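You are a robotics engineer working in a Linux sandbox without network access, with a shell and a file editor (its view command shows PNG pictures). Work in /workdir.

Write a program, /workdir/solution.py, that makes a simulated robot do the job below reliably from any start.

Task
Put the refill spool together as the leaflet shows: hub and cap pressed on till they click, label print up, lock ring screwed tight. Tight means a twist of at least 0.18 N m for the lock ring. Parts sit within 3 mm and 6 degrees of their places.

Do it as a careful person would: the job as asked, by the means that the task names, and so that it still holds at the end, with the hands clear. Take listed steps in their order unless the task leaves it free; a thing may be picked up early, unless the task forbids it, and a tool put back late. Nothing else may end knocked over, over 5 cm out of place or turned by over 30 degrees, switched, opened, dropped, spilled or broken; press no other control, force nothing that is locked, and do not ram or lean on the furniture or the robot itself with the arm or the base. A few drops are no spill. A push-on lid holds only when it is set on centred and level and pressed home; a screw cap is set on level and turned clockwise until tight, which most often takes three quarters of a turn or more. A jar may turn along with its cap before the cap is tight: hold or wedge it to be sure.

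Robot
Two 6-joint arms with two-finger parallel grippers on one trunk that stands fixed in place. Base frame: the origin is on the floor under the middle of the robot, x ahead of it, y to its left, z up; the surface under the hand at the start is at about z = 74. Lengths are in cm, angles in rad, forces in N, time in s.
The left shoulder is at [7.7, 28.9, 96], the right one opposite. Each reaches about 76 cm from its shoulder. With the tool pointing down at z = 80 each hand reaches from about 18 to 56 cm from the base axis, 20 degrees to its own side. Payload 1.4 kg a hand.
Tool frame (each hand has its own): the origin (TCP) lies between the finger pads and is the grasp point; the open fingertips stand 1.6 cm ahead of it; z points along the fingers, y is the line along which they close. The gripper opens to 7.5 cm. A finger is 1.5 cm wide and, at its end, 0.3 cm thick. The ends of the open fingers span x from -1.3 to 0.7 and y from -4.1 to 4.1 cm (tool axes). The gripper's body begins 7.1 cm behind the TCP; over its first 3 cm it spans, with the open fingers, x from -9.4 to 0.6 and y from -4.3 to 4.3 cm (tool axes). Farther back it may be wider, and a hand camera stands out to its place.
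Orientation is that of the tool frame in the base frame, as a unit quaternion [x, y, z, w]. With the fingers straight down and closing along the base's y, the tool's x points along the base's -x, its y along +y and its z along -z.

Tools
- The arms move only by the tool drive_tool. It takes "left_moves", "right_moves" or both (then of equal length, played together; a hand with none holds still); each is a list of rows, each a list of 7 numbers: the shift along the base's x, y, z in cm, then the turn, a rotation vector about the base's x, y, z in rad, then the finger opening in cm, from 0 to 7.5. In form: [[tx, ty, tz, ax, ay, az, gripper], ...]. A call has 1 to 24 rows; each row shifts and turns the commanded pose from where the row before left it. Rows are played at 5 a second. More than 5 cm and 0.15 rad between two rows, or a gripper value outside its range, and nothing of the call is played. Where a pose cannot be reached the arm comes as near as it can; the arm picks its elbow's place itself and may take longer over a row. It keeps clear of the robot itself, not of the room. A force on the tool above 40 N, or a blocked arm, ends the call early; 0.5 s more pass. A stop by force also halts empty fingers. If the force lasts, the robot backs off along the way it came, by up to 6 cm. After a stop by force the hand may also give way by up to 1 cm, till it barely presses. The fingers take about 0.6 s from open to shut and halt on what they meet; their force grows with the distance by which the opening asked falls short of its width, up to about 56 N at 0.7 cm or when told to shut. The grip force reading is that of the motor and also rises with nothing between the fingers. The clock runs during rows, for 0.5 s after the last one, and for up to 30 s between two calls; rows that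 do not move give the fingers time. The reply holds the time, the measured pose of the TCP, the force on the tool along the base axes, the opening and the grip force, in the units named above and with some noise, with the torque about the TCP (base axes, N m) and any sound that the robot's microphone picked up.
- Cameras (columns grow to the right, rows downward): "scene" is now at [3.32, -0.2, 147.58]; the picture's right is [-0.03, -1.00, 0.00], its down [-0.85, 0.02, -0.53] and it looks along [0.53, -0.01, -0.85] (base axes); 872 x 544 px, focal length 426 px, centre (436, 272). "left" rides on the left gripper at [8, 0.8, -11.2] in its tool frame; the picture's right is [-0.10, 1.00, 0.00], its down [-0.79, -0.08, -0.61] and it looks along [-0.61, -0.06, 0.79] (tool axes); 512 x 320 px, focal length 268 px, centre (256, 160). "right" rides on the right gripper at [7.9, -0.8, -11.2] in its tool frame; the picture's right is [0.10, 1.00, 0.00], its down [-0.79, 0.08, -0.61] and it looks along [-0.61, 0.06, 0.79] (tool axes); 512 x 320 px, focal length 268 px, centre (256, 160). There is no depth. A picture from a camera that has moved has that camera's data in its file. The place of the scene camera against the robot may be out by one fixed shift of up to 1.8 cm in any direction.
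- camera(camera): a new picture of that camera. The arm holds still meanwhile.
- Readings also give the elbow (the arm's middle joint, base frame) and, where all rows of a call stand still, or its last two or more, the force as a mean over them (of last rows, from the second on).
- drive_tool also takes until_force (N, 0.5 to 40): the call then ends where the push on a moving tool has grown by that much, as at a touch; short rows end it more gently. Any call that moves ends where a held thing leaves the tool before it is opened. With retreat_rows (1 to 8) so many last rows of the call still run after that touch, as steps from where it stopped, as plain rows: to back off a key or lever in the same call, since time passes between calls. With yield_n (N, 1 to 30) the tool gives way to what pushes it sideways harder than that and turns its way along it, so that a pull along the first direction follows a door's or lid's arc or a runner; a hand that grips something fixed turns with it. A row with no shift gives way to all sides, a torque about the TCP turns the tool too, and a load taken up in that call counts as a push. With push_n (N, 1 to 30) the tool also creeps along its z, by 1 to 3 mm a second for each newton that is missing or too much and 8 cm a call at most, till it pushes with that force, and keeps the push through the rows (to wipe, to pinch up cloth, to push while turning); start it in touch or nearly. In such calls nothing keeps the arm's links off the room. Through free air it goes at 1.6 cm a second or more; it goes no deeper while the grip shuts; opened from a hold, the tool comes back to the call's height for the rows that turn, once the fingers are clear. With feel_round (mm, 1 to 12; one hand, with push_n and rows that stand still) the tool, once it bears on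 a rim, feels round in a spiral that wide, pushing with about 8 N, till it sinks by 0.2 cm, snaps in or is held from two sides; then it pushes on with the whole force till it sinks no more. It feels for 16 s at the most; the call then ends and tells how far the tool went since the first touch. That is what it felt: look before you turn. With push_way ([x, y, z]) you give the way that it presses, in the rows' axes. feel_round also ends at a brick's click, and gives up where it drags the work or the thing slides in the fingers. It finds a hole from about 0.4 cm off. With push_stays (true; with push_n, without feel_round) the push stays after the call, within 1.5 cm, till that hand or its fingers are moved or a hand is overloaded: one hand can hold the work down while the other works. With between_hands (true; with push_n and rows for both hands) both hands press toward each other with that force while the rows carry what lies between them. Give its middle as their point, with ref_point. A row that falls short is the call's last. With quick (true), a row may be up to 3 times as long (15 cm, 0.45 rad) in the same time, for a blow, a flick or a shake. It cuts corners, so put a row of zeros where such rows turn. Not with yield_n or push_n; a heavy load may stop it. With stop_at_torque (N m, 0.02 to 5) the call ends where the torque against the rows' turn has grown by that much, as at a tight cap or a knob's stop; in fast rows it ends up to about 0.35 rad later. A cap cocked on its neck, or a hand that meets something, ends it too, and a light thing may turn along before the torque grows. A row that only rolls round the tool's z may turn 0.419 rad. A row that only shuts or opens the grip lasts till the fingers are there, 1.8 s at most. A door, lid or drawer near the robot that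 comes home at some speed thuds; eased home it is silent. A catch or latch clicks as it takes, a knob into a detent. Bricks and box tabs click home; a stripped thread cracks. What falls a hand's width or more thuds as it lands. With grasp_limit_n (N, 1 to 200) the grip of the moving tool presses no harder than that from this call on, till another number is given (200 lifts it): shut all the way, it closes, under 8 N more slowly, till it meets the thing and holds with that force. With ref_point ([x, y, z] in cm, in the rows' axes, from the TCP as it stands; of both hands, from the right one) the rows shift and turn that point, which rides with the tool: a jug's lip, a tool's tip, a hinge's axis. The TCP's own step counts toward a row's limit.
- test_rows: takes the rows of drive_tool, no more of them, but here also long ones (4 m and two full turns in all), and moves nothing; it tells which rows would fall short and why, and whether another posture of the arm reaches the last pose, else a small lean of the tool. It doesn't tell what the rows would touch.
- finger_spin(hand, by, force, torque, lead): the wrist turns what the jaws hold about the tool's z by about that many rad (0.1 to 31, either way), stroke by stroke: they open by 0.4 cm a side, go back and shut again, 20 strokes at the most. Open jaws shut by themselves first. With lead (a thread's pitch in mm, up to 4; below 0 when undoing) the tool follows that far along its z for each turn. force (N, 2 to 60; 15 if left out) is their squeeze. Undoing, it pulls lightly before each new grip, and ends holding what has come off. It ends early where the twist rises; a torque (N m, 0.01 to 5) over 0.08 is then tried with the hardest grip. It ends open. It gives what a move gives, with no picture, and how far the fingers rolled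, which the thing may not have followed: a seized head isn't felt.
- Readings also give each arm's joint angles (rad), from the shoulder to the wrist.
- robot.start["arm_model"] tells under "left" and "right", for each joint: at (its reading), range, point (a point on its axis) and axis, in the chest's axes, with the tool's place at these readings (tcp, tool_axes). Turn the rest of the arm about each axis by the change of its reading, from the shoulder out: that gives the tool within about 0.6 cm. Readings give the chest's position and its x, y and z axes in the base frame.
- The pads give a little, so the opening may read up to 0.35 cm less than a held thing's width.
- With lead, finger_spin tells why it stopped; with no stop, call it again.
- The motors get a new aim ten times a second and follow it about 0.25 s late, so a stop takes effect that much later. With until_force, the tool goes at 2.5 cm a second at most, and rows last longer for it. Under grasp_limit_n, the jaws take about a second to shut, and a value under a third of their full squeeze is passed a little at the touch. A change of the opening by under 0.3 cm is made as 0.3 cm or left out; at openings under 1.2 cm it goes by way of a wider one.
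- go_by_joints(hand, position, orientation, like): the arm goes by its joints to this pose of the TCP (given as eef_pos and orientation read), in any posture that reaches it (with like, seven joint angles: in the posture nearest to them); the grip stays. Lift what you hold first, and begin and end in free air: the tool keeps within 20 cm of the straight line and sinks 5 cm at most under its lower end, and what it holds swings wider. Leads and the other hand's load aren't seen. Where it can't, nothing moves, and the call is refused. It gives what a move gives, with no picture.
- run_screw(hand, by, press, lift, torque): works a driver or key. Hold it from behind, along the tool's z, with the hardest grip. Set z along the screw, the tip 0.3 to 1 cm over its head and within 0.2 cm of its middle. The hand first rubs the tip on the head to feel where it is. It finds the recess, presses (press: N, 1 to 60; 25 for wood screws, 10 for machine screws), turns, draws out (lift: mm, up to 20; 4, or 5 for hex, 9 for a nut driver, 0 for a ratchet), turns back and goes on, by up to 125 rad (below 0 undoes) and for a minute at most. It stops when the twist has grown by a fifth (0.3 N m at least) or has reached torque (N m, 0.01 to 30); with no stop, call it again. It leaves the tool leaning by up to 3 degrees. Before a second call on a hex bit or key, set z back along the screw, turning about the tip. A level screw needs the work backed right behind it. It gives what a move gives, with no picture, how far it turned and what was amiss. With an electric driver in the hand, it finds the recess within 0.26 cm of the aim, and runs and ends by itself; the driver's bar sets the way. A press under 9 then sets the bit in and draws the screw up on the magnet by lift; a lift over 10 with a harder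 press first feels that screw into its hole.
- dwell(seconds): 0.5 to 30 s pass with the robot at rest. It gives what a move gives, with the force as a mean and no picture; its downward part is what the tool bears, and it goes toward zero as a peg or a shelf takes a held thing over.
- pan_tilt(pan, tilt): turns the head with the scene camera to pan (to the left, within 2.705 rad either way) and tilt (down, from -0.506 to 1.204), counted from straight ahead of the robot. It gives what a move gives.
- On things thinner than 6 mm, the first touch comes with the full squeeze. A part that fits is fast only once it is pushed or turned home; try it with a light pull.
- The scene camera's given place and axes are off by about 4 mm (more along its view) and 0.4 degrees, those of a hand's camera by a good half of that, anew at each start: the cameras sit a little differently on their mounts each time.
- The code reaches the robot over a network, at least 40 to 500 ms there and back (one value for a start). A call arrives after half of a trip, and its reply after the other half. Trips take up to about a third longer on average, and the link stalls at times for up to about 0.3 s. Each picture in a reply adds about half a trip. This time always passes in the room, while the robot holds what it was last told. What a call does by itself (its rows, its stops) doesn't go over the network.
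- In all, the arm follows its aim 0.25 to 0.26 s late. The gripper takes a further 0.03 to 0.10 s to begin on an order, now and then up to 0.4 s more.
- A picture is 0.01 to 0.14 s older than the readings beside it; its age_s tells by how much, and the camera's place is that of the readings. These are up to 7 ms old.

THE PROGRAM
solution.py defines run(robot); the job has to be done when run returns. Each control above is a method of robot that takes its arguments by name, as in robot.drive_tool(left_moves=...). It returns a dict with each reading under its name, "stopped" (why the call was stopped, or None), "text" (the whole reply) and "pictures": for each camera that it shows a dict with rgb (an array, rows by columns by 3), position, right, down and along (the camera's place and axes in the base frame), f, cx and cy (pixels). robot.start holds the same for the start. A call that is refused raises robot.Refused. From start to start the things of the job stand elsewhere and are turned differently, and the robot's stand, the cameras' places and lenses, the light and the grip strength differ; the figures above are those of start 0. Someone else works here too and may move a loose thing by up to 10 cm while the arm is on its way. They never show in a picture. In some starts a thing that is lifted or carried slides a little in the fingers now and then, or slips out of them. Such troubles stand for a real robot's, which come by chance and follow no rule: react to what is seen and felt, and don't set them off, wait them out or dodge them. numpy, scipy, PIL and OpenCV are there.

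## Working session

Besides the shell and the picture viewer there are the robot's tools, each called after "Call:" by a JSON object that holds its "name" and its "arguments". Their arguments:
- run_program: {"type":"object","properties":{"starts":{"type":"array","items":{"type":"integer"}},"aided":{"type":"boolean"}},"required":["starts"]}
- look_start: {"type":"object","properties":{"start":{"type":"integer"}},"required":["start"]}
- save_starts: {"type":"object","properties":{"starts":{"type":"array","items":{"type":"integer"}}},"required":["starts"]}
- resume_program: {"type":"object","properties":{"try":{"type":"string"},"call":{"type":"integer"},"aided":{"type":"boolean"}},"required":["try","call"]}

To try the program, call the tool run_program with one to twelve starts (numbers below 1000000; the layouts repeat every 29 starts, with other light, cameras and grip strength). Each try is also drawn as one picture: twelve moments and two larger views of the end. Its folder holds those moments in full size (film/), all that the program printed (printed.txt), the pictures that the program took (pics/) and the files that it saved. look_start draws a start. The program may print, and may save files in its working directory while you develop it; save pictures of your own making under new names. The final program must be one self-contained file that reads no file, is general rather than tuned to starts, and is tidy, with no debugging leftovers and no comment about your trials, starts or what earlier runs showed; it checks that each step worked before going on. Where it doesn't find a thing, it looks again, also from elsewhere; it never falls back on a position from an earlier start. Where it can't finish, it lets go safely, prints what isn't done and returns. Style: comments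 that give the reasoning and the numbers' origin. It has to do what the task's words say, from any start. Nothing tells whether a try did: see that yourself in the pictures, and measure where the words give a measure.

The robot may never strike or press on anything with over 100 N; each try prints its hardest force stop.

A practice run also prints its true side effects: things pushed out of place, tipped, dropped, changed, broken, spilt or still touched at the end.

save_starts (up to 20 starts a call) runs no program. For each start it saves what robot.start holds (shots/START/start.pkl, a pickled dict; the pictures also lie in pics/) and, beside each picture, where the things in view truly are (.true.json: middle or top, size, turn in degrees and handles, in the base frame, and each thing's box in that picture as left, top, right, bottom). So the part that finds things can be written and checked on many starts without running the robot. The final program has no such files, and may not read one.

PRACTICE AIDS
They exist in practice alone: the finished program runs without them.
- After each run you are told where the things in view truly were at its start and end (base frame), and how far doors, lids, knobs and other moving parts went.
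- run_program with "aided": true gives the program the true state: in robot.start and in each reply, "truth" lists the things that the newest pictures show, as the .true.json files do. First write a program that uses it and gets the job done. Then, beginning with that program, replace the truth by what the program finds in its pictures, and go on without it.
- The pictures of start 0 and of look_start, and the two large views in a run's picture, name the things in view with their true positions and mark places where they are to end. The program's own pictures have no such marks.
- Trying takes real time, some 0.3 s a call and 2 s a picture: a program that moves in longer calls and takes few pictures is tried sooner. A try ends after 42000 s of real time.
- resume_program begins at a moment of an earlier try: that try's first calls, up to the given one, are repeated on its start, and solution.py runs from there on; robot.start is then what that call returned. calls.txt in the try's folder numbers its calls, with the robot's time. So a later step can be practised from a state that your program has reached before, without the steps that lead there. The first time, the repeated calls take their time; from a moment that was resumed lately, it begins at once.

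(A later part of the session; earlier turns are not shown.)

```bash
cd /workdir; cat src/40_arm.py
```

```text
# ---------------------------------------------------------------------------
# The arms.
# ---------------------------------------------------------------------------

class Setback(Exception):
    """A step went otherwise than planned; it may be tried again."""


class Ear:
    """Keeps track of the snap fits by their sounds."""

    def __init__(self):
        self.owed = 0       # clicks of hub and cap that have yet to be heard

    def note(self, reply):
        for sound in re.findall("snap|pop", reply.get("heard") or ""):
            self.owed = self.owed + 1 if sound == "pop" else max(self.owed - 1, 0)


class Chain:
    """An arm's kinematics, from the robot's arm model."""

    def __init__(self, model, chest):
        self.used = [k for k, a in enumerate(model["axis"]) if np.linalg.norm(a) > .5]
        self.at, self.limits, points, axes = (
            np.array(model[key], float)[self.used] for key in ("at", "range", "point", "axis"))
        self.points, self.axes = chest(points), unit(axes) @ chest.R.T
        self.limits += [.08, -.08]
        self.limits[2, 0] = .5      # with a straighter elbow the readings are centimetres off
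        u, _, v = np.linalg.svd(np.transpose(model["tool_axes"]))
        self.tool = chest @ Pose(model["tcp"], u @ v)

    def forward(self, q):
        """The tool's pose and the Jacobian."""
        R, t, points, axes = np.eye(3), np.zeros(3), [], []
        for axis, point, change in zip(self.axes, self.points, q - self.at):
            points.append(R @ point + t)
            axes.append(R @ axis)
            r = cv2.Rodrigues(axis * change)[0]
            t, R = t + R @ (point - r @ point), R @ r
        tool = Pose(t, R) @ self.tool
        return tool, np.c_[np.cross(axes, tool.p - points), axes].T

    def inverse(self, pose, q):
        """Joint angles for the pose, clear of their limits, or None."""
        weight = np.array([1, 1, 1, 20, 20, 20.])
        for _ in range(25):
            tool, J = self.forward(q)
            miss = np.r_[pose.p - tool.p, cv2.Rodrigues(pose.R @ tool.R.T)[0].ravel()] * weight
            if abs(miss).max() < .02:
                return q
            J = J * weight[:, None]
            d = np.linalg.solve(J.T @ J + .3 * np.eye(6), J.T @ miss)
            q = np.clip(q + d * min(1, .6 / abs(d).max()), *self.limits.T)
        return None


def tool_axes(yaw, tilt=0.):
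    """Fingers down, leaning by tilt toward yaw; they close level, across it."""
    return turn(UP * yaw) @ turn([0, -tilt, 0]) @ np.diag([-1., 1, -1])


def hand_points(opening):
    """Points over the fingers, the gripper's body and its camera."""
    fingers = sum(finger_edges(opening, np.array([NIB[2], .8, 0, -1.5, -3, -5])), ())
    body = [(x, y, -7.1) for x in np.linspace(-9.4, .6, 6) for y in np.linspace(-4.3, 4.3, 5)]
    camera = [(x, y, z) for x, z in ((6, -9), (8.5, -8.5), (10.5, -10), (11, -12))
              for y in (-3, -1, 1, 3)]
    return np.concatenate([*fingers, body, camera])


OPEN_HAND = hand_points(7.5)


def sunk(pose):
    """How deep the open hand dips into the room that the robot keeps clear
    round its own trunk, which is 17.5 cm ahead and 88 cm high."""
    x, _, z = pose(OPEN_HAND).T
    return 88 - z[x < 17.5].min(initial=88)


# Friction keeps each joint so far (rad) behind its command, either way.
PLAY = np.array([3, 16, 7, 6, 4, 5]) / 1000


class Arm:
    def __init__(self, robot, side, ear):
        self.robot, self.side, self.ear = robot, side, ear
        start = robot.start
        chest = Pose(start["chest position"], np.transpose(start["chest axes"]))
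        self.chain = Chain(start["arm_model"][side], chest)
        # The joints' zeros are off by a degree or two each, which turns the
        # hand from its reading; flanges seen lying level tell by how much.
        self.zeros, self.zeros_cov = np.zeros(6), np.eye(6) * .03 ** 2
        self.shift = np.zeros(3)    # from its readings to the scene camera's frame
        self.mounts, self.offsets = [], []      # the camera's place on the hand
        self.note(start)
        self.grip = 7.5             # the opening last asked for
        self.lag = np.zeros(6)      # where each joint stands within its play
        self.view(start["pictures"][side])

    def note(self, reply):
        def value(name):
            return np.array(reply[f"{self.side}_{name}"], float)
        self.read = Pose(value("eef_pos"), Rotation.from_quat(value("orientation")).as_matrix())
        self.q = value("joint angles")[self.chain.used]
        self.opening, self.force = float(value("opening")), value("wrist_force")
        self.reply = reply

    def skew(self, q):
        return turn(self.chain.forward(q)[1][3:] @ self.zeros)

    @property
    def tool(self):
        return Pose(self.read.p + self.shift, self.skew(self.q) @ self.read.R)

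    @property
    def base(self):
        return self.chain.points[0] + self.shift

    def bearing(self, point):
        return np.arctan2(*(point - self.base)[1::-1])

    def span(self, pose):
        return np.linalg.norm((pose.p - self.base)[:2])

    def joints_for(self, pose, margin=.5):
        """Joint angles for a pose that is margin (cm) short of the reach."""
        bearing = self.bearing(pose.p)
        roll = wrap(np.arctan2(pose.R[1, 1], pose.R[0, 1]) - np.pi / 2 - bearing)
        if self.span(pose) > 72 or abs(roll) > 2.2 or sunk(pose) > .01:
            return None
        mirror = np.sign(self.base[1])      # the two arms count their turns oppositely
        q = np.array([-mirror * bearing, .7, 1.3, 1., 1.57, mirror * roll])
        pose = Pose(pose.p - self.shift, self.skew(q).T @ pose.R)
        q = self.chain.inverse(pose.moved(heading(bearing) * margin), q)
        return None if q is None else self.chain.inverse(pose, q)

    def in_reach(self, pose):
        """The nearest pose that the arm can take: over the trunk, with fingers
        that lean toward the shoulder stood upright, and then drawn in."""
        near, away = pose, heading(self.bearing(pose.p))
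        for _ in range(18):
            near = near.moved(UP * sunk(near))
            if self.joints_for(near, .1) is not None:
                return near
            if near.axis @ away < -.05:
                near = Pose(near.p, turn(.08 * np.cross(near.axis, away)) @ near.R)
            else:
                near = near.moved(-away)
        return pose

    def drive(self, rows, **options):
        rows = [[*map(float, row), float(self.grip)] for row in rows]
        for k in range(0, len(rows), 24):
            self.note(self.robot.drive_tool(**{self.side + "_moves": rows[k:k + 24]}, **options))
            self.ear.note(self.reply)
            if self.reply["stopped"]:
                break
        return self.reply["stopped"]

    def move(self, *poses, step=4.):
        """Go through the poses in straight lines."""
        at, rows, before = self.tool, [], self.q
        skew = self.skew(self.q)
        for pose in poses:
            row = np.r_[pose.p - at.p, skew.T @ rotvec(pose.R @ at.R.T)]
            n = int(max(np.linalg.norm(row[:3]) / step, np.linalg.norm(row[3:]) / .13)) + 1
            rows += [row / n] * n
            at = pose
        # A joint that turns back first has to cross its play; asking for that
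        # at once keeps the tool on its line.
        J = self.chain.forward(self.q)[1]
        asked = np.linalg.lstsq(J, np.sum(rows, 0), rcond=1e-3)[0]
        extra = (PLAY * np.sign(asked) - self.lag) * np.clip(abs(asked) / .012 - .5, 0, .8)
        stopped = self.drive([J @ extra] * int(abs(extra).max() > .001) + rows)
        went = self.q - before
        self.lag = np.where(abs(went) > .02, PLAY * np.sign(went),
                            np.clip(self.lag + extra + asked - went, -PLAY, PLAY))
        if stopped:
            raise Setback(f"the {self.side} arm was stopped: {stopped}")

    def miss(self, pose):
        tool = self.tool
        return np.linalg.norm(pose.p - tool.p), np.linalg.norm(rotvec(pose.R @ tool.R.T))

    def settle(self, pose):
        """The soft joints stop short, so the rest is asked for again. Sticking
        joints overshoot a small step, hence only a share of that."""
        for _ in range(5):
            far, turned = self.miss(pose)
            if far < .3 and turned < .025:
                break
            self.move(between(self.tool, pose, .7 if far < .6 else 1))

    def rise(self, height, step=2.):
        """Straight up until the TCP is at least so high."""
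        goal = self.in_reach(Pose(np.r_[self.tool.p[:2], height], self.tool.R))
        for _ in range(4):
            if self.tool.p[2] < height - .4:
                self.move(goal, step=step)

    def nudge(self, goal, drop, point):
        """A small step down that steers a point of the tool frame toward the
        vertical it has at the goal. The elbow moves in jumps of 3 mm at the
        hand, so it rests, and the wrist makes up for it by a slight lean."""
        tool = self.tool
        J = self.chain.forward(self.q)[1][:, [0, 1, 3, 4, 5]]
        effect = np.r_[J[:3] + np.cross(J[3:].T, tool.R @ point).T, 4 * J[3:]]
        wanted = np.r_[.7 * (goal(point) - tool(point))[:2], -drop, 2 * rotvec(goal.R @ tool.R.T)]
        step = J @ np.linalg.lstsq(effect, wanted, rcond=None)[0]
        self.move(Pose(tool.p + step[:3], turn(step[3:]) @ tool.R), step=1.)

    def line_up(self, goal, within=.1, point=NIB):
        """Down through free air till the point is on its place at the goal."""
        if np.linalg.norm((goal(point) - self.tool(point))[:2]) > .45:
            self.settle(Pose(np.r_[goal.p[:2], max(self.tool.p[2], goal.p[2])], goal.R))
        for _ in range(10):
            gap = goal(point) - self.tool(point)
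            if np.linalg.norm(gap[:2]) < within and gap[2] > -.2 or self.force[2] > 6:
                break
            self.nudge(goal, np.clip(-gap[2], 0, .4), point)

    def descend(self, goal, step=.5, push=4., point=NIB):
        """Straight down to the goal or to a touch; tells how far is left."""
        free = np.clip(self.force[2], -1, 1)
        for _ in range(20):
            left = (self.tool(point) - goal(point))[2]
            if left < .15 or self.force[2] - free > push:
                break
            self.nudge(goal, left / np.ceil(left / step), point)
        return left

    def push(self, force, rows=np.zeros((8, 6)), way=-UP, **options):
        """Press that way, however the hand leans, through the rows."""
        return self.drive(rows, push_n=force, push_way=unit(way).tolist(), **options)

    def roll(self, by, rate):
        """Rows that turn the hand clockwise about its own axis."""
        count = int(np.ceil(by / rate))
        return [np.r_[0, 0, 0, self.read.axis * by / count]] * count

    def ease(self, to=2.5):
        """Take back a command that lies deep under what the tool rests on."""
        for _ in range(8):
            if self.force[2] < to:
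                break
            # The arm gives by about 1 cm for 5 N.
            rise = min(self.force[2] / 7, 4)
            self.drive([np.r_[UP * rise / 3, 0, 0, 0]] * 3)

    def travel(self, pose, height, step=4.):
        """Up to the height, across, and down to the pose."""
        goal = self.joints_for(pose, 0)
        if goal is None:
            raise Setback("the place is out of reach")
        self.rise(height)
        a = self.tool.p
        b = self.in_reach(Pose(np.r_[pose.p[:2], max(pose.p[2], height)], pose.R))
        # On the way the hand is turned as the joints would turn it, so that the
        # wrist does not take the short way round through its stop. Turned so it
        # may reach less far, and is then drawn in.
        way = []
        for share in np.arange(1, 6) / 6:
            R = self.skew(self.q) @ self.chain.forward(self.q + share * (goal - self.q))[0].R
            way.append(self.in_reach(Pose(a + share * (b.p - a), R)))
        self.move(*way, b, step=step)
        self.move(pose, step=min(step, 2.5))

    def set_grip(self, opening, **options):
        self.grip = float(np.clip(opening, 0, 7.5))
        self.drive(np.zeros((2, 6)), **options)

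    def view(self, picture=None):
        """A picture of the hand camera, placed where the camera truly is."""
        picture = picture or self.robot.camera(camera=self.side)["pictures"][self.side]
        given = camera_pose(picture)
        empty = self.opening > 7.3 and len(self.mounts) < 9
        if empty:
            mount = self.read.inv @ given
            self.mounts.append(np.r_[mount.p, rotvec(mount.R)])
        mount = np.median(self.mounts, 0)
        mount = Pose(mount[:3], turn(mount[3:]))
        self.read = given @ mount.inv       # the arm creeps on after its reading
        tool = self.tool
        view = View(picture, tool @ mount)
        # The camera sits some millimetres off its given place; the fingers
        # show by how much.
        if empty:
            offset, match = find_fingers(view, tool, self.opening)
            self.offsets += [offset] * int(match > .6)
        if self.offsets:
            view.pose = view.pose.moved(-tool.R @ np.median(self.offsets, 0))
        mask_gripper(view, tool, self.opening)
        return view

    def learn(self, rows, misses, noise):
        """A Kalman step for the joints' zeros: rows @ change = misses."""
        P = self.zeros_cov
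        gain = P @ rows.T @ np.linalg.inv(rows @ P @ rows.T + noise ** 2 * np.eye(len(rows)))
        self.zeros, self.zeros_cov = self.zeros + gain @ misses, P - gain @ rows @ P

    def learn_level(self, axis):
        """This axis, as the camera has it, is truly upright."""
        self.learn(self.chain.forward(self.q)[1][3:5], np.cross(axis, UP)[:2], .005)

    def learn_heading(self, q0, lever0, q1, lever1, gap):
        """A thing at rest seemed to shift by gap between two sightings; the
        levers run from the TCP to it."""
        rows = [np.cross(self.chain.forward(q)[1][3:].T, lever).T
                for q, lever in ((q0, lever0), (q1, lever1))]
        self.learn((rows[1] - rows[0])[:2], -gap[:2], .1)
```

```bash
cd /workdir; sed -n 1,300p src/50_job.py
```

```text
# ---------------------------------------------------------------------------
# The job.
# ---------------------------------------------------------------------------

TABLE = 74.
STAND = 2.2         # the flange tray's stands, the highest thing of the trays
HIGH = 88.          # the TCP of an empty hand passes over everything so high
SEEN = .45          # the least score that counts as a sighting
TILTS = -.63, .7    # leaning farther, the gripper's body or camera nears the table

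# How each part is held: how far off its axis, its width there, the height of
# the fingertips over its underside, the opening beforehand, the squeeze (N),
# and whether the fingertips feel their way down to what lies under them.
Hold = namedtuple("Hold", "offset width tip opening squeeze feel")
HOLDS = {
    LOWER: Hold(0, 3.86, PLATE, 6., 200, True),
    HUB: Hold(0, 5., 1.8, 7.5, 200, False),
    REFILL: Hold(4.3, 3.75, 2.4, 5.5, 200, False),
    UPPER: Hold(4.55, 4.9, 0, 6.1, 200, True),
    LABEL: Hold(3.15, 2.1, 0, 3.3, 20, True),
    RING: Hold(0, 5.48, .8, 6.8, 200, False),
    CARTRIDGE: Hold(0, 2.9, 3.5, 5., 20, False),
    CAP: Hold(0, 3.76, 1.1, 6., 200, False)}

# The height of each part's underside in the finished spool.
SEATS = {LOWER: 0, HUB: .4, REFILL: .4, UPPER: 4.2, LABEL: 4.6, RING: 4.8, CARTRIDGE: .4, CAP: 5.4}

# To what height over its seat a part is lowered, and how far above that it may
# stop and yet be on. Refill and cartridge are let go before a finger meets the
# hub, the ring's thread takes 0.9 cm over its seat, and the snap fits 0.2 cm.
STOPS = {HUB: (0, .6), REFILL: (2.4, .6), RING: (.75, .45), CARTRIDGE: (2.4, 1.2), CAP: (.2, .45)}

PITCH = .3          # of the ring's thread: 0.9 cm in three turns
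TWIST = .35         # N m; twice the 0.18 asked, as the reading has the joints' friction in it
TRIES = 8           # of each step, before the job is given up

# The table within reach is mapped in cells, at half a tray's height.
CELL = .5
MAP = np.dstack(np.broadcast_arrays(
    *np.meshgrid(np.arange(20, 74, CELL), np.arange(-62, 62, CELL)), TABLE + .6))


def grasp(part, pose, yaw, tilt, side):
    """The tool's pose that takes the part, closing square to its axis."""
    hold, R = HOLDS[part], tool_axes(yaw, tilt)
    R = swing(R[:, 1], R[:, 1] - pose.axis * (R[:, 1] @ pose.axis)) @ R
    if tumbled(pose):       # the fingertips reach past its axis
        nib = pose.raised(hold.tip).p + .7 * R[:, 2]
    else:                   # a finger's end is 1.1 cm wide, so one corner may hang lower
        nib = pose.raised(hold.tip + .55 * abs(R[:, 0] @ pose.axis)).p + side * hold.offset * R[:, 1]
    return Pose(nib - R @ NIB, R)


def table_map(view, colour):
    """Which places of the table have the colour."""
    found = (sample(view.coloured(colour), view.project(MAP)) > .5).astype(np.uint8)
    return cv2.morphologyEx(found, cv2.MORPH_CLOSE, np.ones((3, 3)))


def level(pose):
    return Pose(pose.p, swing(pose.axis, UP) @ pose.R)


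def apart(a, b):
    return float(np.linalg.norm((a.p - b.p)[:2]))


def tumbled(pose):
    return pose.axis[2] < .5


def resting(part, place, R):
    """The part, turned as R, with its middle over the place and its lowest point on it."""
    pose = Pose(place - R[:, 2] * [1, 1, 0] * part.height / 2, R)
    return pose.moved(UP * (place[2] - part.extent(pose)[0]))


def postures(part):
    """How a part may lie, and by how much it may lean from that: upright,
    propped on something, on its side, upside down."""
    ways = np.pi / 2 + np.arange(12) * np.pi / 6
    found = [(0, 0), *product((.3, .65), ways[::2])]
    if part is CARTRIDGE:       # its two ends are alike
        found += product([np.pi / 2], ways[:6])
    elif part.radius < 3:
        found += [*product([np.pi / 2], ways), (np.pi, 0)]
    return [(np.eye(3), .01)] + [(turn(np.cross(UP, heading(way)) * lean), .15) for lean, way in found]


def likelier(old, new):
    """The better sighting. To lean a part needs a prop, so that takes a clear lead."""
    def merit(seen):
        return seen.score - .06 * (.15 < abs(seen.pose.axis[2]) < .998)
    return new if merit(new) > merit(old) + .02 else old


class Job:
    def __init__(self, robot):
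        self.robot, self.ear = robot, Ear()
        self.arms = [Arm(robot, side, self.ear) for side in ("left", "right")]
        self.arm = self.arms[0]         # the one at work; the other is parked
        self.where = {}                 # each part's pose as last seen
        self.fitted = []                # the parts of the spool so far
        self.strayed = set()            # parts that may lie anyhow, after a mishap
        self.unconfirmed = {}           # sightings that no hand camera has borne out
        self.held = None                # the part in the hand
        self.in_hand = Pose()           # its pose in the tool frame
        self.width = 0.                 # the opening as the fingers shut on it
        self.tried = []                 # (part, yaw) of the grasps so far
        self.table = None               # the scene camera's latest view
        self.rims = np.zeros((0, 2))    # points along the trays' rims

    # -- Finding things ------------------------------------------------------

    def park(self, arm):
        """Off to its side, where it hides nothing from the scene camera."""
        side = np.sign(arm.base[1])
        spot = Pose([25, 50 * side, 98], tool_axes(.8 * side))
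        if arm.miss(spot)[0] > 4:
            arm.travel(spot, HIGH + 5)

    def use(self, arm):
        if arm is not self.arm:
            self.park(self.arm)
            self.arm = arm

    def seek(self, view, part, centre, reach):
        """Search for a loose part as it is laid out, then as it may have fallen."""
        def plausible(pose):
            # From afar a flange's spokes can pass for the grey hub.
            if part is HUB and UPPER in self.where and view is self.table:
                return apart(pose, self.where[UPPER]) > UPPER.radius
            # Only the lower flange is closed in the middle.
            if part is UPPER and LOWER in self.where:
                return apart(pose, self.where[LOWER]) > 3.5 or pose.p[2] > TABLE + 3
            middle = pose(polar(.8, np.arange(8.), PLATE))[None]
            closed = view.share(view.coloured("dark"), middle)[0] > .5
            return not part.windows or closed == (part is LOWER)

        # Table and tray floors are 0.4 cm apart, which one search covers.
        floors = [(np.r_[centre[:2], TABLE + height], reach) for height in (.2, STAND)]
        floors = floors[::-1] if part in (UPPER, LABEL) else floors
        if self.fitted:
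            floors.append((self.where[self.widest].raised(self.widest.height).p, 7))
        best = Sighting(Pose(centre), 0.)
        for (R, lean), (place, far) in product(postures(part), floors):
            best = likelier(best, view.search(part, resting(part, place, R), far,
                                              [1, 1, .3, lean, lean, .3], plausible, lean > .1))
            if best.score > (.55 if part not in self.strayed else .8 if part.radius > 3 else .95):
                break
            self.strayed.add(part)
        # The cartridge is easier to stand up by the end that is nearer to the robot.
        if part is CARTRIDGE and tumbled(best.pose) and best.pose.axis[0] > 0:
            return Sighting(best.pose @ Pose(UP * part.height, turn([np.pi, 0, 0])), best.score)
        return best

    def survey(self, parts):
        """Find the spool, the trays and these parts roughly, by the scene camera."""
        for arm in self.arms:
            self.park(arm)
        picture = self.robot.camera(camera="scene")["pictures"]["scene"]
        view = self.table = View(picture, camera_pose(picture))
        if self.fitted:
            self.spot_spool(view)
        for part in parts:
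            self.where.pop(part, None)
            seen = self.seek(view, part, MAP.mean((0, 1)), (26, 60))
            log('survey', part, seen)
            # The leaflet's drawings look like the parts. A sighting that has
            # led nowhere once is not followed again.
            doubted = self.unconfirmed.get(part) if part in self.strayed else None
            if seen.score > SEEN and not (doubted and apart(seen.pose, doubted) < 2):
                self.where[part] = self.unconfirmed[part] = seen.pose
        trays, _ = cv2.findContours(table_map(view, "green"), cv2.RETR_EXTERNAL,
                                    cv2.CHAIN_APPROX_NONE)
        edges = np.zeros(MAP.shape[:2], np.uint8)
        cv2.polylines(edges, [np.int32(cv2.boxPoints(cv2.minAreaRect(tray)).round())
                              for tray in trays if cv2.contourArea(tray) > 600], True, 1)
        self.rims = MAP[edges > 0][:, :2]

    def hunt(self, part):
        """Search the table with the hand cameras for what the scene camera misses."""
        for arm, bearing, far in product(self.arms, (-.9, -.3, .3, .9), (22, 38)):
            self.use(arm)
            over = np.r_[(arm.base + far * heading(bearing))[:2], HIGH + 4]
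            arm.travel(Pose(over, tool_axes(bearing, .2)), HIGH)
            seen = self.seek(self.view(), part, over + 9 * heading(bearing), 15)
            log('hunt', part, seen)
            if seen.score > .65:
                self.where[part] = seen.pose
                return
        raise Setback(f"the {part.name} is nowhere to be seen")

    def view(self, part=None):
        """A hand picture, with the load and the parts near this one as what may hide."""
        view = self.arm.view()
        view.solids = [(other, pose) for other, pose in self.where.items()
                       if part and other is not self.held and apart(pose, self.where[part]) < 16]
        if self.held:
            self.check_load(view)
            view.solids.append((self.held, self.arm.tool @ self.in_hand))
        return view

    def spot(self, view, part, close=False):
        """Find a part near where it was; tells how far it has moved."""
        before, loose = self.where[part], part not in self.fitted
        # The cap is small enough to lean on a tray's rim.
        lean = .15 if loose and (part is CAP or angle(before.axis, UP) > .06) else .01
        spread = [1, 1, .4, lean, lean, .3]
        seen = view.refine(part, before, spread) if close else Sighting(before, 0.)
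        # The two arms may differ by 1.5 cm as to the height of the same thing.
        for reach, higher in product((2, 12), (0,) if loose else (0, 1, -1)):
            if seen.score < .7:
                seen = better(seen, view.search(part, before.moved(UP * higher), reach, spread))
        # After a mishap even a fair match may be the wrong posture, unless a
        # nearer look has told that already.
        doubt = .95 if part in self.unconfirmed else .8 if close else .6
        if loose and seen.score < (doubt if part in self.strayed else .6):
            self.strayed.add(part)
            seen = likelier(seen, self.seek(view, part, before.p, 12))
        log('spot', part, seen)
        if seen.score < SEEN:
            raise Setback(f"the {part.name} is not in sight")
        self.unconfirmed.pop(part, None)
        if part is LOWER and seen.score > .8 and lean < .1 and view is not self.table:
            self.arm.learn_level(seen.pose.axis)
        self.where[part] = seen.pose if angle(seen.pose.axis, UP) > .06 else level(seen.pose)
        return apart(seen.pose, before)

    def calibrate(self, arm):
        """Learn how the hand is turned, from the lower flange seen from two places."""
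        self.use(arm)
        expected, last = np.r_[self.where[LOWER].p[:2], TABLE], None
        for side in (-1, 1, -1, 1):
            yaw = arm.bearing(self.where[LOWER].p)
            R = tool_axes(yaw, .35)
            offset = 5 * side * R[:, 1] - 9 * heading(yaw) + UP * 12
            arm.travel(arm.in_reach(Pose(self.where[LOWER].p + offset, R)), HIGH)
            seen = arm.view().search(LOWER, self.where[LOWER], 13, [1, 1, .8, .06, .06, .3])
            log('calib', LOWER, seen)
            if seen.score < .6:
                continue
            own = arm.tool.inv @ seen.pose
            arm.learn_level(seen.pose.axis)
            self.where[LOWER] = level(arm.tool @ own)
            if last:
                q, read, before = last
                levers = arm.skew(q) @ read.R @ before.p, arm.tool.R @ own.p
                gap = arm.read.p + levers[1] - read.p - levers[0]
                if np.linalg.norm(gap[:2]) < 1.5:       # else it was moved meanwhile
                    arm.learn_heading(q, levers[0], arm.q, levers[1], gap)
                    gap = expected - (arm.tool @ own).p
                    arm.shift = arm.shift + (gap if np.linalg.norm(gap) < 3.5 else UP * gap[2])
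                    self.where[LOWER] = level(arm.tool @ own)
                    log('zeros', np.degrees(rotvec(arm.skew(arm.q))), arm.shift)
                    return
            last = arm.q, arm.read, own
        raise Setback(f"the {arm.side} hand's camera does not find the lower flange")

    @property
    def widest(self):
        """The topmost wide part of the spool."""
        return [part for part in self.fitted if part.radius > 6][-1]

    def shift_spool(self, shift, but=None):
        for part in self.fitted:
            if part is not but:
                self.where[part] = self.where[part].moved(shift)

    def spot_spool(self, view, close=False):
        """Find the spool by its widest part, then by its hub's neck."""
        widest = self.widest
        before = self.where[widest]
        view.built_in = self.fitted
        view.riders = [(part, self.where[part].p[2] - before.p[2]) for part in self.fitted
                       if SEATS[part] + part.height > SEATS[widest] + widest.height]
        moved = self.spot(view, widest, close)
        view.riders = []
        self.shift_spool(self.where[widest].p - before.p, but=widest)
        view.solids += [(part, self.where[part]) for part in self.fitted]
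        if widest is not LOWER and CAP not in self.fitted and view is not self.table:
            # The wide parts have little more than a millimetre of play on the hub.
            middle = Pose(np.r_[self.where[widest].p[:2], self.where[HUB].p[2]])
            seen = view.refine(HUB, middle, [.15, .15, .03, .002, .002, .01], (4, 2.5, 2))
            log('neck', HUB, seen)
            trusted = seen.score > .6 and apart(seen.pose, middle) < .3
            self.where[HUB] = middle.moved((seen.pose.p - middle.p) * [1, 1, 0] * trusted)
        return moved

    def spot_through(self, view):
        """A wide load hides all of the spool but the neck, seen through its hole."""
        view.built_in = self.fitted
        view.solids += [(part, self.where[part]) for part in self.fitted]
        spread = [.4, .4, .15, .002, .002, .01]
        shifts = np.array([(x, y, 0) for x, y in product(np.arange(-.6, .61, .1), repeat=2)])
        seen = better(view.refine(HUB, self.where[HUB], spread),
                      view.refine(HUB, view.likeliest(HUB, [self.where[HUB]], shifts), spread))
        log('through', HUB, seen, seen.pose.p - self.where[HUB].p)
```

```bash
cd /workdir; sed -n 300,560p src/50_job.py
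```

```text
        log('through', HUB, seen, seen.pose.p - self.where[HUB].p)
        if seen.score > SEEN:
            self.shift_spool(seen.pose.p - self.where[HUB].p)

    def seat(self, part):
        """The middle of the part's underside once it is fitted."""
        guide = HUB if HUB in self.fitted else LOWER
        return self.where[guide].p + UP * (SEATS[part] - SEATS[guide])

    @property
    def slipped(self):
        return self.arm.opening < self.width - .6

    def check_load(self, view):
        """See that the part is still in the hand, and how it sits there."""
        part, tool = self.held, self.arm.tool
        if self.slipped:
            raise Setback(f"the {part.name} has slipped out of the fingers")
        spread = [.3, .3, .3, .04, .04, .04]
        seen = view.refine(part, tool @ self.in_hand, spread)
        if seen.score < .8:
            # It can only have slid along the pads, or turned between them.
            turned = [tool @ Pose(NIB, turn([0, a, 0])) @ self.in_hand.moved(-NIB)
                      for a in np.arange(-.5, .51, .1)]
            slides = np.array(list(product(np.arange(-1.2, 1.21, .2), repeat=2))) @ tool.R.T[::2]
            seen = better(seen, view.refine(part, view.likeliest(part, turned, slides), spread), .05)
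        log('load', part, seen, (tool.inv @ seen.pose).p - self.in_hand.p)
        if seen.score > SEEN:
            # Sightings are averaged, unless the part has slid.
            now = tool.inv @ seen.pose
            slid = (np.linalg.norm(now.p - self.in_hand.p) > .4
                    or angle(now.axis, self.in_hand.axis) > .05)
            self.in_hand = now if slid else between(self.in_hand, now, .6)

    # -- Planning ------------------------------------------------------------

    def headroom(self, points, skip=(), margin=.8):
        """How far the points clear the tops of the parts under them."""
        room = 9.
        for part, pose in self.where.items():
            over = np.linalg.norm((points - pose.p)[:, :2], axis=1) < part.radius + margin
            if part not in skip and over.any():
                room = min(room, points[over, 2].min() - part.extent(pose)[1])
        return room

    def falls_short(self, arm):
        """An arm this far from the spool can only hand a part on."""
        return bool(self.fitted) and arm.span(self.where[LOWER]) > 50

    def nearer_arm(self, pose):
        return min(self.arms, key=lambda arm: arm.span(pose))

    def choose_grasp(self, part):
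        """The arm, yaw, tilt and side that take the part most nearly upright, or None."""
        pose, hold, options = self.where[part], HOLDS[part], []
        # The last 5 cm of the reach take a lean that brings the camera near the table.
        tilts = [*np.linspace(*TILTS, 20), *(() if tumbled(pose) else (.77, .84, .91))]
        for arm in self.arms:
            bearing = arm.bearing(pose.p)
            yaws = bearing + np.arange(-1.75, 1.8, .25)
            for yaw, side in product(yaws, (-1, 1)[:1 + (hold.offset > 0)]):
                askew = abs(heading(yaw + np.pi / 2) @ pose.axis)
                if tumbled(pose) and askew > .2:
                    continue
                upright = grasp(part, pose, yaw, 0, side)
                cost = (.04 * abs(yaw - bearing) + .002 * arm.span(pose)
                        + .015 * angle(upright.R[:, 1], arm.tool.R[:, 1])
                        + self.falls_short(arm) + askew
                        + sum(.15 for p, y in self.tried if p is part and abs(wrap(yaw - y)) < .6))
                # Fingers that reach low keep away from the trays' rims.
                tips = upright(NIB + np.outer([-.5, -.35, .35, .5], [0, hold.opening, 0]))
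                if tips[0, 2] < TABLE + 1.6 and len(self.rims):
                    gap = np.linalg.norm(tips[:, None, :2] - self.rims, axis=-1).min()
                    cost += .3 * max(2.5 - gap, 0)
                square = np.arctan2(-pose.axis @ heading(yaw), pose.axis[2])
                options += [(cost + abs(wrap(tilt - square)), arm, yaw, tilt, side)
                            for tilt in tilts]
        # What the part itself rests on, or sits in, is no obstacle.
        skip = [part] + [other for other in self.fitted if apart(pose, self.where[other]) < 1.5
                         or other.extent(self.where[other])[1] < part.extent(pose)[0] + .5]
        for _, arm, *way in sorted(options, key=lambda option: option[0]):
            tool = grasp(part, pose, *way)
            if (self.headroom(tool(hand_points(hold.opening)), skip) > .3
                    and arm.joints_for(tool.moved(UP * 3)) is not None
                    and arm.joints_for(tool) is not None):
                return arm, *way
        return None

    def safe_height(self, goal):
        """The lowest height of the TCP at which hand and load pass to the goal."""
        start, part = self.arm.tool, self.held
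        points = hand_points(self.arm.opening)
        if part:
            rim = polar(np.array([[.5], [1]]) * part.radius, np.arange(24) * np.pi / 12, 0)
            points = np.r_[points, self.in_hand(rim.reshape(-1, 3))]
        room = 9.
        for share in np.linspace(0, 1, 15):
            tool = between(start, goal, share)
            placed = Pose(np.r_[tool.p[:2], TABLE], tool.R)(points)
            room = min(room, self.headroom(placed, [part], 2.), placed[:, 2].min() - TABLE - STAND)
        return TABLE - room + 2

    @property
    def slant(self):
        """How far the hand has to lean for its load to be upright."""
        return np.arctan2(-self.in_hand.axis[0], -self.in_hand.axis[2])

    def righted(self):
        """The load turned upright. Where the hand cannot lean so far, it is turned
        to within 0.35 rad of that, from where it settles, or else on its side."""
        slant = self.slant
        if abs(slant) < TILTS[1] + .05:
            return level(self.arm.tool @ self.in_hand)
        while abs(slant) > 1:
            slant -= np.copysign(np.pi / 2, slant)
        return Pose(R=tool_axes(0, np.clip(slant, *TILTS))) @ self.in_hand

    def choose_set_down(self, place, rise, skip=(), spin=None):
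        """A pose of the load at the place to which the arm can lower it, or None."""
        arm, now, options = self.arm, self.righted(), []
        points = hand_points(arm.opening + 1)
        turns = (np.arange(-np.pi, np.pi, .15) if spin is None
                 else spin - now.spin + np.arange(6) * SECTOR)
        for a in turns:
            pose = resting(self.held, place, turn(UP * a) @ now.R)
            tool = pose @ self.in_hand.inv
            q = arm.joints_for(tool, 1.5)
            if (q is not None and arm.joints_for(tool.moved(UP * rise)) is not None
                    and self.headroom(tool(points), [self.held, *skip]) > 1):
                strain = abs(q[5]) + .5 * abs(q[5] - arm.q[5]) + abs(q[4] - np.pi / 2)
                if tumbled(pose):       # with its top toward the arm it can be stood up
                    strain += 6 * pose.axis @ heading(arm.bearing(place))
                options.append((strain, pose))
        return min(options, key=lambda option: option[0], default=(0, None))[1]

    def free_sites(self, part):
        """Places of bare table, the best first: within the upright reach (43 cm) of
        the arms that need it, and so far from the trunk that a hand can turn and lean."""
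        def distance(point):
            return np.linalg.norm((MAP - point)[..., :2], axis=-1)
        free = table_map(self.table, "wood")
        for other in sorted(self.where, key=lambda other: other is not part):
            free[distance(self.where[other].p) < other.radius + 1] = other is part
        room = cv2.distanceTransform(np.pad(free, 1), cv2.DIST_L2, 5)[1:-1, 1:-1] * CELL - part.radius
        both = part is LOWER or self.falls_short(self.arm)
        far = np.max([distance(arm.base) for arm in self.arms if both or arm is self.arm], 0)
        merit = (np.minimum(room, 3) + .3 * np.minimum(room, 13 - part.radius)
                 - .5 * np.maximum(far - 43, 0) - np.maximum(33 - MAP[..., 0], 0)
                 - .1 * np.maximum(abs(MAP[..., 1]) - 25, 0))
        merit[room < .5] = -99
        while merit.max() > -20:
            site = np.r_[MAP.reshape(-1, 3)[merit.argmax(), :2], TABLE]
            yield site
            merit[distance(site) < 4] = -99

    # -- Taking and leaving --------------------------------------------------

    def approach(self, part):
        """Bring the open hand just over the part; tells the pose that takes it."""
        hold = HOLDS[part]
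        for aside in (0, .5, -.5, 1, -1):
            before, way = self.where[part], self.choose_grasp(part)
            # Where there seems to be no way, a nearer look may show one.
            arm = self.nearer_arm(before)
            arm, yaw, tilt, side = way or (arm, arm.bearing(before.p) + aside, .35, 1)
            self.use(arm)
            sight = grasp(part, before if way else Pose(before.p), yaw, np.clip(tilt, 0, .35), side)
            arm.travel(arm.in_reach(sight.moved(UP * 8 - 2.5 * heading(yaw))), HIGH)
            moved = self.spot(self.view(part), part)
            if not way or moved > 3 or angle(self.where[part].axis, before.axis) > .25:
                continue
            tool = grasp(part, self.where[part], yaw, tilt, side)
            if arm.joints_for(tool, 0) is None:
                continue
            # A last look from just over it, as it may have been moved meanwhile.
            over = part.extent(self.where[part])[1] - tool(NIB)[2] + .55 * abs(tool.R[2, 0]) + 1.3
            before, arm.grip = self.where[part], hold.opening
            arm.move(arm.in_reach(tool.moved(UP * (over + .7))), step=2)
            arm.settle(arm.in_reach(tool.moved(UP * over)))
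            if (self.spot(self.view(part), part, close=True) < .8
                    and angle(self.where[part].axis, before.axis) < .25):
                tool = grasp(part, self.where[part], yaw, tilt, side)
                arm.line_up(tool.moved(UP * (over - .8)), .15)
                self.tried.append((part, yaw))
                log('grasp', [yaw, tilt, side])
                return tool
        raise Setback(f"the {part.name} cannot be taken where it lies")

    def pick(self, part):
        if part not in self.where:
            self.hunt(part)
        self.take(part, self.approach(part))

    def take(self, part, goal, anyhow=False):
        """Come down to the goal, shut on the part and lift it."""
        arm, hold = self.arm, HOLDS[part]
        if arm.descend(goal, .7) > (.7 if tumbled(self.where[part]) else .35):
            raise Setback(f"the fingers were stopped above the {part.name}")
        if hold.feel:
            arm.descend(goal.moved(-UP * 1.2), .3, 3.5)
        log('state', arm.tool.p - goal.p)
        # Shut gently first, so that the part slides to the middle unjammed.
        arm.set_grip(0, grasp_limit_n=7)
        arm.set_grip(0, grasp_limit_n=hold.squeeze)
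        log('shut')
        if arm.opening < 1 or abs(arm.opening - hold.width + .1) > .4 and not anyhow:
            raise Setback(f"the fingers missed the {part.name}")
        self.held, self.width, self.in_hand = part, arm.opening, arm.tool.inv @ self.where[part]
        self.in_hand.p[1] = np.sign(self.in_hand.p[1]) * hold.offset
        arm.rise(arm.tool.p[2] + 2.5, 1.)
        self.view()

    def fetch(self, part):
        """Take a part so that it can be fitted. If it has fallen over, if only the
        far arm reaches it, or if a finger would meet the neck before a flat part
        is over it, it is first set down better."""
        for _ in range(4):
            self.pick(part)
            deep = part in (UPPER, LABEL) and self.in_hand.inv(NIB)[2] < -.6
            if abs(self.slant) < TILTS[1] + .05 and not self.falls_short(self.arm) and not deep:
                return
            log('aside', self.slant, deep)
            self.put_aside()
        raise Setback(f"there is no good hold on the {part.name}")

    def release(self, wider):
        """Open the fingers by so much and lift them clear."""
        arm, part = self.arm, self.held
        arm.ease()
        pose = arm.tool @ self.in_hand
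        self.where[part] = pose if tumbled(pose) else level(pose)
        arm.set_grip(max(self.width, HOLDS[part].width) + wider)
        self.held = None
        arm.rise(arm.tool.p[2] + 3.5, 1.)
        arm.grip = 7.5

    def put_aside(self):
        """Set the load down on a free place of the table."""
        arm, part = self.arm, self.held
        poses = (self.choose_set_down(site, 4) for site in self.free_sites(part))
        pose = next(filter(None, poses), None)
        if not pose:
            raise Setback(f"there is no free place for the {part.name}")
        goal = pose @ self.in_hand.inv
        arm.travel(goal.moved(UP * 2.5), self.safe_height(goal), 2.5)
        self.view()
        arm.descend(goal.moved(-UP * 1.5))
        self.release(1.)
        self.spot(self.view(part), part, close=True)
```

```bash
cd /workdir; cat src/60_steps.py
```

```text
    # -- Putting parts on the spool ------------------------------------------

    def over_spool(self, R, height, aside=0.):
        """The tool's pose that holds the load, turned as R, over the spool's
        axis; height is its underside's over its seat."""
        tool = Pose(self.seat(self.held) + UP * height, R) @ self.in_hand.inv
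        return tool.moved(aside * np.sign(self.in_hand.p[1]) * unit(tool.R[:, 1] * [1, 1, 0]))

    def top(self):
        return max(self.where[part].p[2] + part.height for part in self.fitted)

    def take_aim(self):
        """See load and spool in one picture, so that the camera's errors cancel.
        Tells whether the spool is about where it was."""
        view = self.view()
        if self.held.radius > 4:
            self.spot_through(view)
            return True
        return self.spot_spool(view, close=True) < .5

    def bring_over(self, part, spin=None):
        """Carry the load over the spool; tells how it is turned, and the height
        over its seat at which it meets the spool's top."""
        arm = self.arm
        top = max(SEATS[p] + p.height for p in self.fitted) - SEATS[part]
        for _ in range(4):
            pose = self.choose_set_down(self.seat(part), top + 3, self.fitted, spin)
            if not pose:
                raise Setback(f"this hold on the {part.name} does not reach the spool")
            # A wide load hides the spool, so that is seen from beside it first.
            sight = self.over_spool(pose.R, top + 3, (part.radius + 3) * (part.radius > 4))
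            sight = arm.in_reach(sight)
            arm.travel(sight, self.safe_height(sight), 2.5)
            if self.spot_spool(self.view()) > 3:
                continue
            arm.settle(self.over_spool(pose.R, top + 1.5))
            if self.take_aim():
                return pose.R, top
        raise Setback("the spool does not stay in its place")

    def slide_on(self, part):
        """Lower the load on to the spool as far as the fingers go with it."""
        arm, (stop, slack) = self.arm, STOPS[part]
        R, top = self.bring_over(part)
        if part is RING:
            # The thread draws the ring straight as it takes; against a hard
            # grip that jerk would pop the hub off.
            arm.set_grip(0, grasp_limit_n=8)
        # The refill passes the neck freely and is aimed over the hub's shoulder.
        hover = top + (-1.2 if part is REFILL else .5)
        # The chamfers catch about 2.5 mm. After a miss it looks again, and
        # then tries round about, in case the camera errs.
        for aside in np.array([(0, 0, 0), (0, 0, 0), (.2, 0, 0), (-.1, .17, 0), (-.1, -.17, 0)]):
            arm.line_up(self.over_spool(R, top + .7), .15, self.in_hand.p)
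            arm.descend(self.over_spool(R, hover + .2), point=self.in_hand.p)
            self.take_aim()
            arm.line_up(self.over_spool(R, hover).moved(aside), .08, self.in_hand.p)
            log('aim', part)
            left = arm.descend(self.over_spool(R, stop).moved(aside), point=self.in_hand.p)
            log('state', left)
            if left < slack:
                return
            arm.ease()
            arm.rise(self.over_spool(R, hover + 1).p[2], 1.)
        raise Setback(f"the {part.name} does not slide on")

    def hook(self, part):
        """A finger is in the hole of a flat part, so it cannot be threaded on
        level: its far side is dipped over the hub's neck, then it is let go."""
        arm = self.arm
        R, top = self.bring_over(part, self.where[LOWER].spin if part is UPPER else None)
        away = np.sign(self.in_hand.p[1]) * unit(self.over_spool(R, 0).R[:, 1] * [1, 1, 0])
        lean = .16
        R = turn(np.cross(UP, away) * lean) @ R
        low = top + .15 - 2.1 * lean        # the hole's near edge stays over the neck
        arm.settle(self.over_spool(R, low + 1.4, .2))
        self.take_aim()
        point = self.in_hand.p
        arm.line_up(self.over_spool(R, low + .6, .2), point=point)
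        log('aim', part)
        left = arm.descend(self.over_spool(R, low, .2), .4, 3, point)
        log('state', left)
        # Drawn back till the hole's far edge lies against the neck.
        for _ in range(3):
            if (self.over_spool(R, low, -.2)(point) - arm.tool(point)) @ away < -.1:
                arm.nudge(self.over_spool(R, low, -.2), 0, point)
        self.release(.6)

    def press(self):
        """Push harder and harder till the snap fit is heard to take."""
        arm = self.arm
        for force in (10, 20, 30):
            if self.ear.owed:
                arm.push(force)
                log('press')
        # The last newtons under the arm's own stop at 40 N.
        for _ in range(4):
            if self.ear.owed and arm.force[2] < 35 and not arm.reply["stopped"]:
                arm.drive([np.r_[-UP * .2, 0, 0, 0]] * 3 + [np.zeros(6)] * 3)
                log('press')
        arm.ease()

    def put_on(self, part):
        if part in (UPPER, LABEL):
            return self.hook(part)
        self.slide_on(part)
        if part is HUB:
            self.press()
        elif part is RING:
            self.arm.push(6)
            log('state')
        self.release(.4 if part is REFILL else 1.5)

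    def sits(self, view, part, place):
        """Whether the picture shows the part at that place on the spool."""
        if part in (CARTRIDGE, CAP):
            # Their edges are not told from those around them. They only have to
            # fill the hub's mouth, as the fingertips have the last word.
            top = place(polar(.8, np.arange(12) * np.pi / 6, part.height))
            log('cover', view.share(view.coloured(part.colour), top[None])[0])
            return view.share(view.coloured(part.colour), top[None])[0] > .7
        seen = view.refine(part, place, [.4, .4, .4, .08, .08, .1])
        log('inspect', part, seen, seen.pose.p - place.p)
        # The task's 3 mm and 6 degrees; one camera tells a height less well.
        return (seen.score > .6 and apart(seen.pose, place) < .3
                and abs(seen.pose.p[2] - place.p[2]) < .4 and angle(seen.pose.axis, UP) < .1
                and (part not in (REFILL, UPPER) or view.score(HUB, self.where[HUB]) > SEEN)
                and (part is not LABEL or view.shows_print(seen.pose)))

    def inspect(self, part):
        """Look at the spool from above. If the part sits on it, it counts as fitted."""
        arm, before = self.arm, (list(self.fitted), dict(self.where))
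        R = tool_axes(arm.bearing(self.seat(part)))
        over = np.r_[self.seat(part)[:2], self.where[LOWER].p[2] + 13] + 2 * R[:, 0]
        arm.grip = 7.5
        arm.travel(arm.in_reach(Pose(over, R)), over[2] - 2)
        view = self.view()
        high = UP * .9 * (part is RING)         # it is not screwed down yet
        self.where[part] = Pose(self.seat(part) + high).spun(self.where[part].spin)
        self.fitted.append(part)
        try:
            self.spot_spool(view)
            seated = self.sits(view, part, Pose(self.seat(part) + high, self.where[part].R))
            seated = seated and (part is not CARTRIDGE or self.tamp())
        except Setback:
            seated = False
        if seated:
            self.unconfirmed.pop(part, None)
        else:
            self.fitted, self.where = before
        return seated

    def tamp(self):
        """The cartridge may hang askew in the bore, so shut fingertips follow it
        down. Tells whether they get as far as its top should be."""
        arm = self.arm
        R = tool_axes(arm.bearing(self.seat(CARTRIDGE)))
        goal = Pose(self.seat(CARTRIDGE) + UP * CARTRIDGE.height - R @ NIB, R)
        arm.set_grip(0, grasp_limit_n=20)
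        arm.line_up(goal.moved(UP * 5), .2)
        left = arm.descend(goal, .8)
        log('state', left)
        # A straight push only wedges it harder; stirring its top rights it.
        stir = np.diff(polar(np.r_[0, [.8] * 11, 0], np.arange(13) * .6, 0), axis=0)
        for force in (12, 20, 28, 28):
            if .4 < left < 3.3:     # higher up it is not in the bore, but lies on the ring
                arm.push(force, np.c_[stir, 0 * stir])
                left = (arm.tool(NIB) - goal(NIB))[2]
                log('state', left)
        arm.ease()
        arm.rise(goal.p[2] + 6, 1.5)
        arm.grip = 7.5
        return left <= .4

    def take_off(self, part):
        """A hub or cap that sits cocked would jam under a push. It is taken by
        its place in the spool and set down on the table, where it rights itself."""
        arm = self.arm

        def goal(height):
            return grasp(part, Pose(self.seat(part) + UP * height), arm.bearing(self.seat(part)), 0, 0)
        arm.travel(arm.in_reach(goal(part.height + 2)), goal(part.height + 2).p[2])
        self.spot_spool(self.view())
        arm.line_up(goal(part.height), .15)
        self.where[part] = Pose(self.seat(part))
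        self.fitted.remove(part)
        self.take(part, goal(0), anyhow=True)
        self.put_aside()

    def press_home(self, yaw):
        """Press with the fingertips on the top of the hub, ring or cap."""
        arm = self.arm
        part, opening = next((part, opening) for part, opening in ((CAP, 0), (RING, 4.4), (HUB, 3.2))
                             if part in self.fitted)
        R = tool_axes(yaw)

        def goal(height):
            return Pose(self.where[part].raised(part.height + height).p - R @ NIB, R)
        arm.travel(arm.in_reach(goal(4)), goal(4).p[2])
        self.spot_spool(self.view())
        arm.set_grip(opening, grasp_limit_n=200)
        arm.move(goal(1.5), step=2)
        arm.line_up(goal(.6))
        arm.descend(goal(-.7))
        self.press()
        arm.rise(goal(3).p[2], 1.)
        arm.grip = 7.5

    # -- The lock ring -------------------------------------------------------

    def see_ring(self, yaw):
        """Come down over the ring on the hub; tells how far it is over its seat."""
        arm = self.arm
        if self.ear.owed:      # a hub that has popped would turn with the ring
            self.press_home(yaw)
        for _ in range(3):
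            goal = grasp(RING, self.where[RING], yaw, 0, 0).moved(UP * 2.5)
            arm.grip = 7.5
            arm.travel(goal, self.safe_height(goal) if apart(arm.tool, goal) > 3 else goal.p[2])
            arm.settle(goal.moved(-UP * .6))
            view = self.view()
            if self.spot_spool(view, close=True) < 1.5:
                break
        seat = self.seat(RING)
        seen = max((view.refine(RING, Pose(seat + UP * gap), [.15, .15, .3, .02, .02, .1])
                    for gap in (0, .45, .9)), key=lambda seen: seen.score)
        log('ring', RING, seen, seen.pose.p - seat)
        if seen.score < .6:
            raise Setback("the lock ring is not in sight on the hub")
        gap = np.clip(seen.pose.p[2] - seat[2], 0, 1)
        self.where[RING] = Pose(np.r_[seen.pose.p[:2], seat[2] + gap])
        return gap

    def turn_ring(self, yaw, by, firmly=False):
        """One stroke clockwise; tells whether the twist ended it."""
        arm = self.arm
        goal = grasp(RING, self.where[RING], yaw, 0, 0)
        arm.line_up(goal.moved(UP), .15)
        if arm.descend(goal, .6) > .35:
            raise Setback("the fingers were stopped above the lock ring")
        # A light grip cannot pry the hub off.
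        arm.set_grip(0, grasp_limit_n=12)
        if abs(arm.opening - HOLDS[RING].width) > .4:
            raise Setback("the fingers missed the lock ring")
        if firmly:
            arm.set_grip(0, grasp_limit_n=200)
            arm.push(8, np.zeros((4, 6)))
            stopped = arm.push(8, arm.roll(by, .08), stop_at_torque=TWIST)
        else:
            stopped = arm.push(8, arm.roll(by, .13), stop_at_torque=.1)
        log('state', by)
        arm.ease()
        arm.set_grip(7.5)
        arm.rise(arm.tool.p[2] + 2.5, 1.)
        return "torque" in str(stopped)

    def run_ring_down(self):
        """Long strokes of one hand, for as long as they get the ring down."""
        arm, gaps = self.arm, [9, 9]
        for _ in range(12):
            ring = self.where[RING]
            yaws = [yaw for yaw in arm.bearing(ring.p) + np.arange(-2.1, 2.11, .1)
                    if arm.joints_for(grasp(RING, ring, yaw, 0, 0).moved(UP * 2.5)) is not None]
            if len(yaws) < 8:
                raise Setback("the spool is too far off to turn its ring")
            gaps.append(self.see_ring(yaws[-2]))
            if gaps[-1] < .06 or gaps[-1] > gaps[-3] - .1:
                break
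            # No farther than to its seat, past which the spool would wander.
            by = min(yaws[-2] - yaws[1], 2 * np.pi * gaps[-1] / PITCH)
            stopped = self.turn_ring(yaws[-2], by)
            if gaps[-1] < .3 and (stopped or by < yaws[-2] - yaws[1]):
                break

    def ledge(self, arm, yaw):
        """The pose in which shut fingers, leaning in from the arm's side, rest
        on the lower flange where it stands out from under the refill."""
        out = heading(yaw + np.copysign(np.pi / 2, arm.base[1]))
        R = turn(np.cross(UP, out) * .7) @ tool_axes(yaw)
        return Pose(self.where[LOWER].p + out * 6.35 + UP * (PLATE + .12) - R @ NIB, R)

    def hold_down(self, arm):
        """Pin the spool to the table; tells the hand's yaw."""
        for yaw in (0, .3, -.3, .6, -.6):
            pose = self.ledge(arm, yaw)
            if (self.headroom(pose(hand_points(2)), self.fitted, 2.) > 1
                    and arm.joints_for(pose) is not None
                    and arm.joints_for(pose.raised(-8).moved(UP * 2), 0) is not None):
                break
        else:
            raise Setback("there is no room to hold the spool")
        self.use(arm)
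        arm.grip = 7.5
        arm.travel(self.ledge(arm, yaw).raised(-8).moved(UP * 2), HIGH)
        self.spot_spool(self.view())
        arm.set_grip(0, grasp_limit_n=20)
        arm.settle(self.ledge(arm, yaw).raised(-3).moved(UP * .7))
        self.spot_spool(self.view(), close=True)
        pose = self.ledge(arm, yaw)
        arm.settle(pose.moved(UP * 1.3))
        arm.line_up(pose.moved(UP * .6))
        arm.descend(pose.moved(-UP * .6), .4, 3)
        log('state', arm.tool.p - pose.p)
        # The soft wrist gives inward under the load, so the push aims outward.
        arm.push(15, way=-UP - .45 * pose.axis * [1, 1, 0], push_stays=True)
        log('state', arm.tool.p - pose.p)
        return yaw

    def tighten(self):
        """The spool slips on the table at about the twist that is asked for,
        so the other hand holds it for the last part of a turn."""
        arm = self.arm
        other = self.arms[arm is self.arms[0]]
        try:
            yaw = self.hold_down(other) + .3
            self.arm = arm
            for _ in range(12):
                down = self.see_ring(yaw) < .25
                if self.turn_ring(yaw, .64, down) and down and not self.ear.owed:
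                    return
            raise Setback("the lock ring does not get tight")
        finally:
            self.arm = arm
            if other.tool.p[2] < HIGH:
                other.drive(np.zeros((1, 6)))
                other.ease()
                other.move(other.tool.raised(-7).moved(UP), step=1.5)
                other.grip = 7.5
            self.park(other)

    # -- The leaflet's steps -------------------------------------------------

    def prepare(self):
        self.survey(PARTS)
        if LOWER not in self.where:
            self.hunt(LOWER)
        for arm in self.arms[::-1]:
            self.calibrate(arm)

    def fit(self, part):
        """One step of the leaflet, taken up at whatever stage it was left."""
        if part is LOWER:
            # The spool is built where both hands reach it upright.
            self.pick(LOWER)
            self.put_aside()
            self.fitted = [LOWER]
            return
        # After a mishap the part may have fallen into its place.
        if (part not in self.fitted and part in self.where
                and apart(self.where[part], self.where[LOWER]) < 3):
            self.take_up_spool()
            if self.inspect(part) and part is CAP:
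                self.take_off(part)
        if part not in self.fitted:
            self.fetch(part)
            self.put_on(part)
            if not self.inspect(part):
                raise Setback(f"the {part.name} has not come to sit on its place")
        if part is RING:
            self.take_up_spool()
            self.run_ring_down()
            self.tighten()
        if self.ear.owed:
            self.take_up_spool()
            self.press_home(self.arm.bearing(self.seat(part)))
        if self.ear.owed:
            if part in (HUB, CAP):
                self.take_off(part)
            raise Setback(f"the {'cap' if part is CAP else 'hub'} does not click")

    def take_up_spool(self):
        """Work on the spool needs an upright hand, and room to turn it."""
        if self.arm.span(self.where[LOWER]) > 42:
            self.use(self.nearer_arm(self.where[LOWER]))

    def free_hand(self):
        """Put down what the hand still holds, and lift it clear."""
        arm = self.arm
        arm.drive(np.zeros((3, 6)))
        arm.ease()
        if self.held and not self.slipped:
            arm.rise(self.safe_height(arm.tool), 1.)
            self.put_aside()
        self.held = None
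        arm.set_grip(arm.opening + 1)
        arm.rise(HIGH)
        arm.grip = 7.5

    def persist(self, step, *parts):
        """Take a step; after a setback, look the table over and try again."""
        for tries_left in range(TRIES - 1, -1, -1):
            try:
                if tries_left < TRIES - 1:
                    self.free_hand()
                    loose = [part for part in parts if part not in self.fitted]
                    self.strayed.update(loose)
                    self.survey(loose)
                return step(*parts)
            except (Setback, self.robot.Refused) as setback:
                log('SETBACK', setback)
                if not tries_left:
                    raise Setback(setback) from None
                print(f"Trying again: {setback}.")

    def withdraw(self):
        """End with both hands empty and clear of the work."""
        for move in (self.free_hand, self.let_go, *(partial(self.park, arm) for arm in self.arms)):
            try:
                move()
            except (Setback, self.robot.Refused) as setback:
                print(f"While withdrawing: {setback}.")

    def let_go(self):
        """The last resort for a load with no free place: down where it is."""
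        if self.held:
            self.arm.descend(Pose(np.r_[self.arm.tool.p[:2], TABLE], self.arm.tool.R), 1.)
            self.release(1.)


def run(robot):
    job, done = Job(robot), []
    try:
        job.persist(job.prepare)
        for part in PARTS:
            job.ear.owed += part in (HUB, CAP)
            job.persist(job.fit, part)
            done.append(part)
        print("The spool is put together.")
    except Setback as setback:
        left = ", ".join(part.name for part in PARTS if part not in done)
        print(f"Not done: {left}; {setback}.")
    finally:
        job.withdraw()
```

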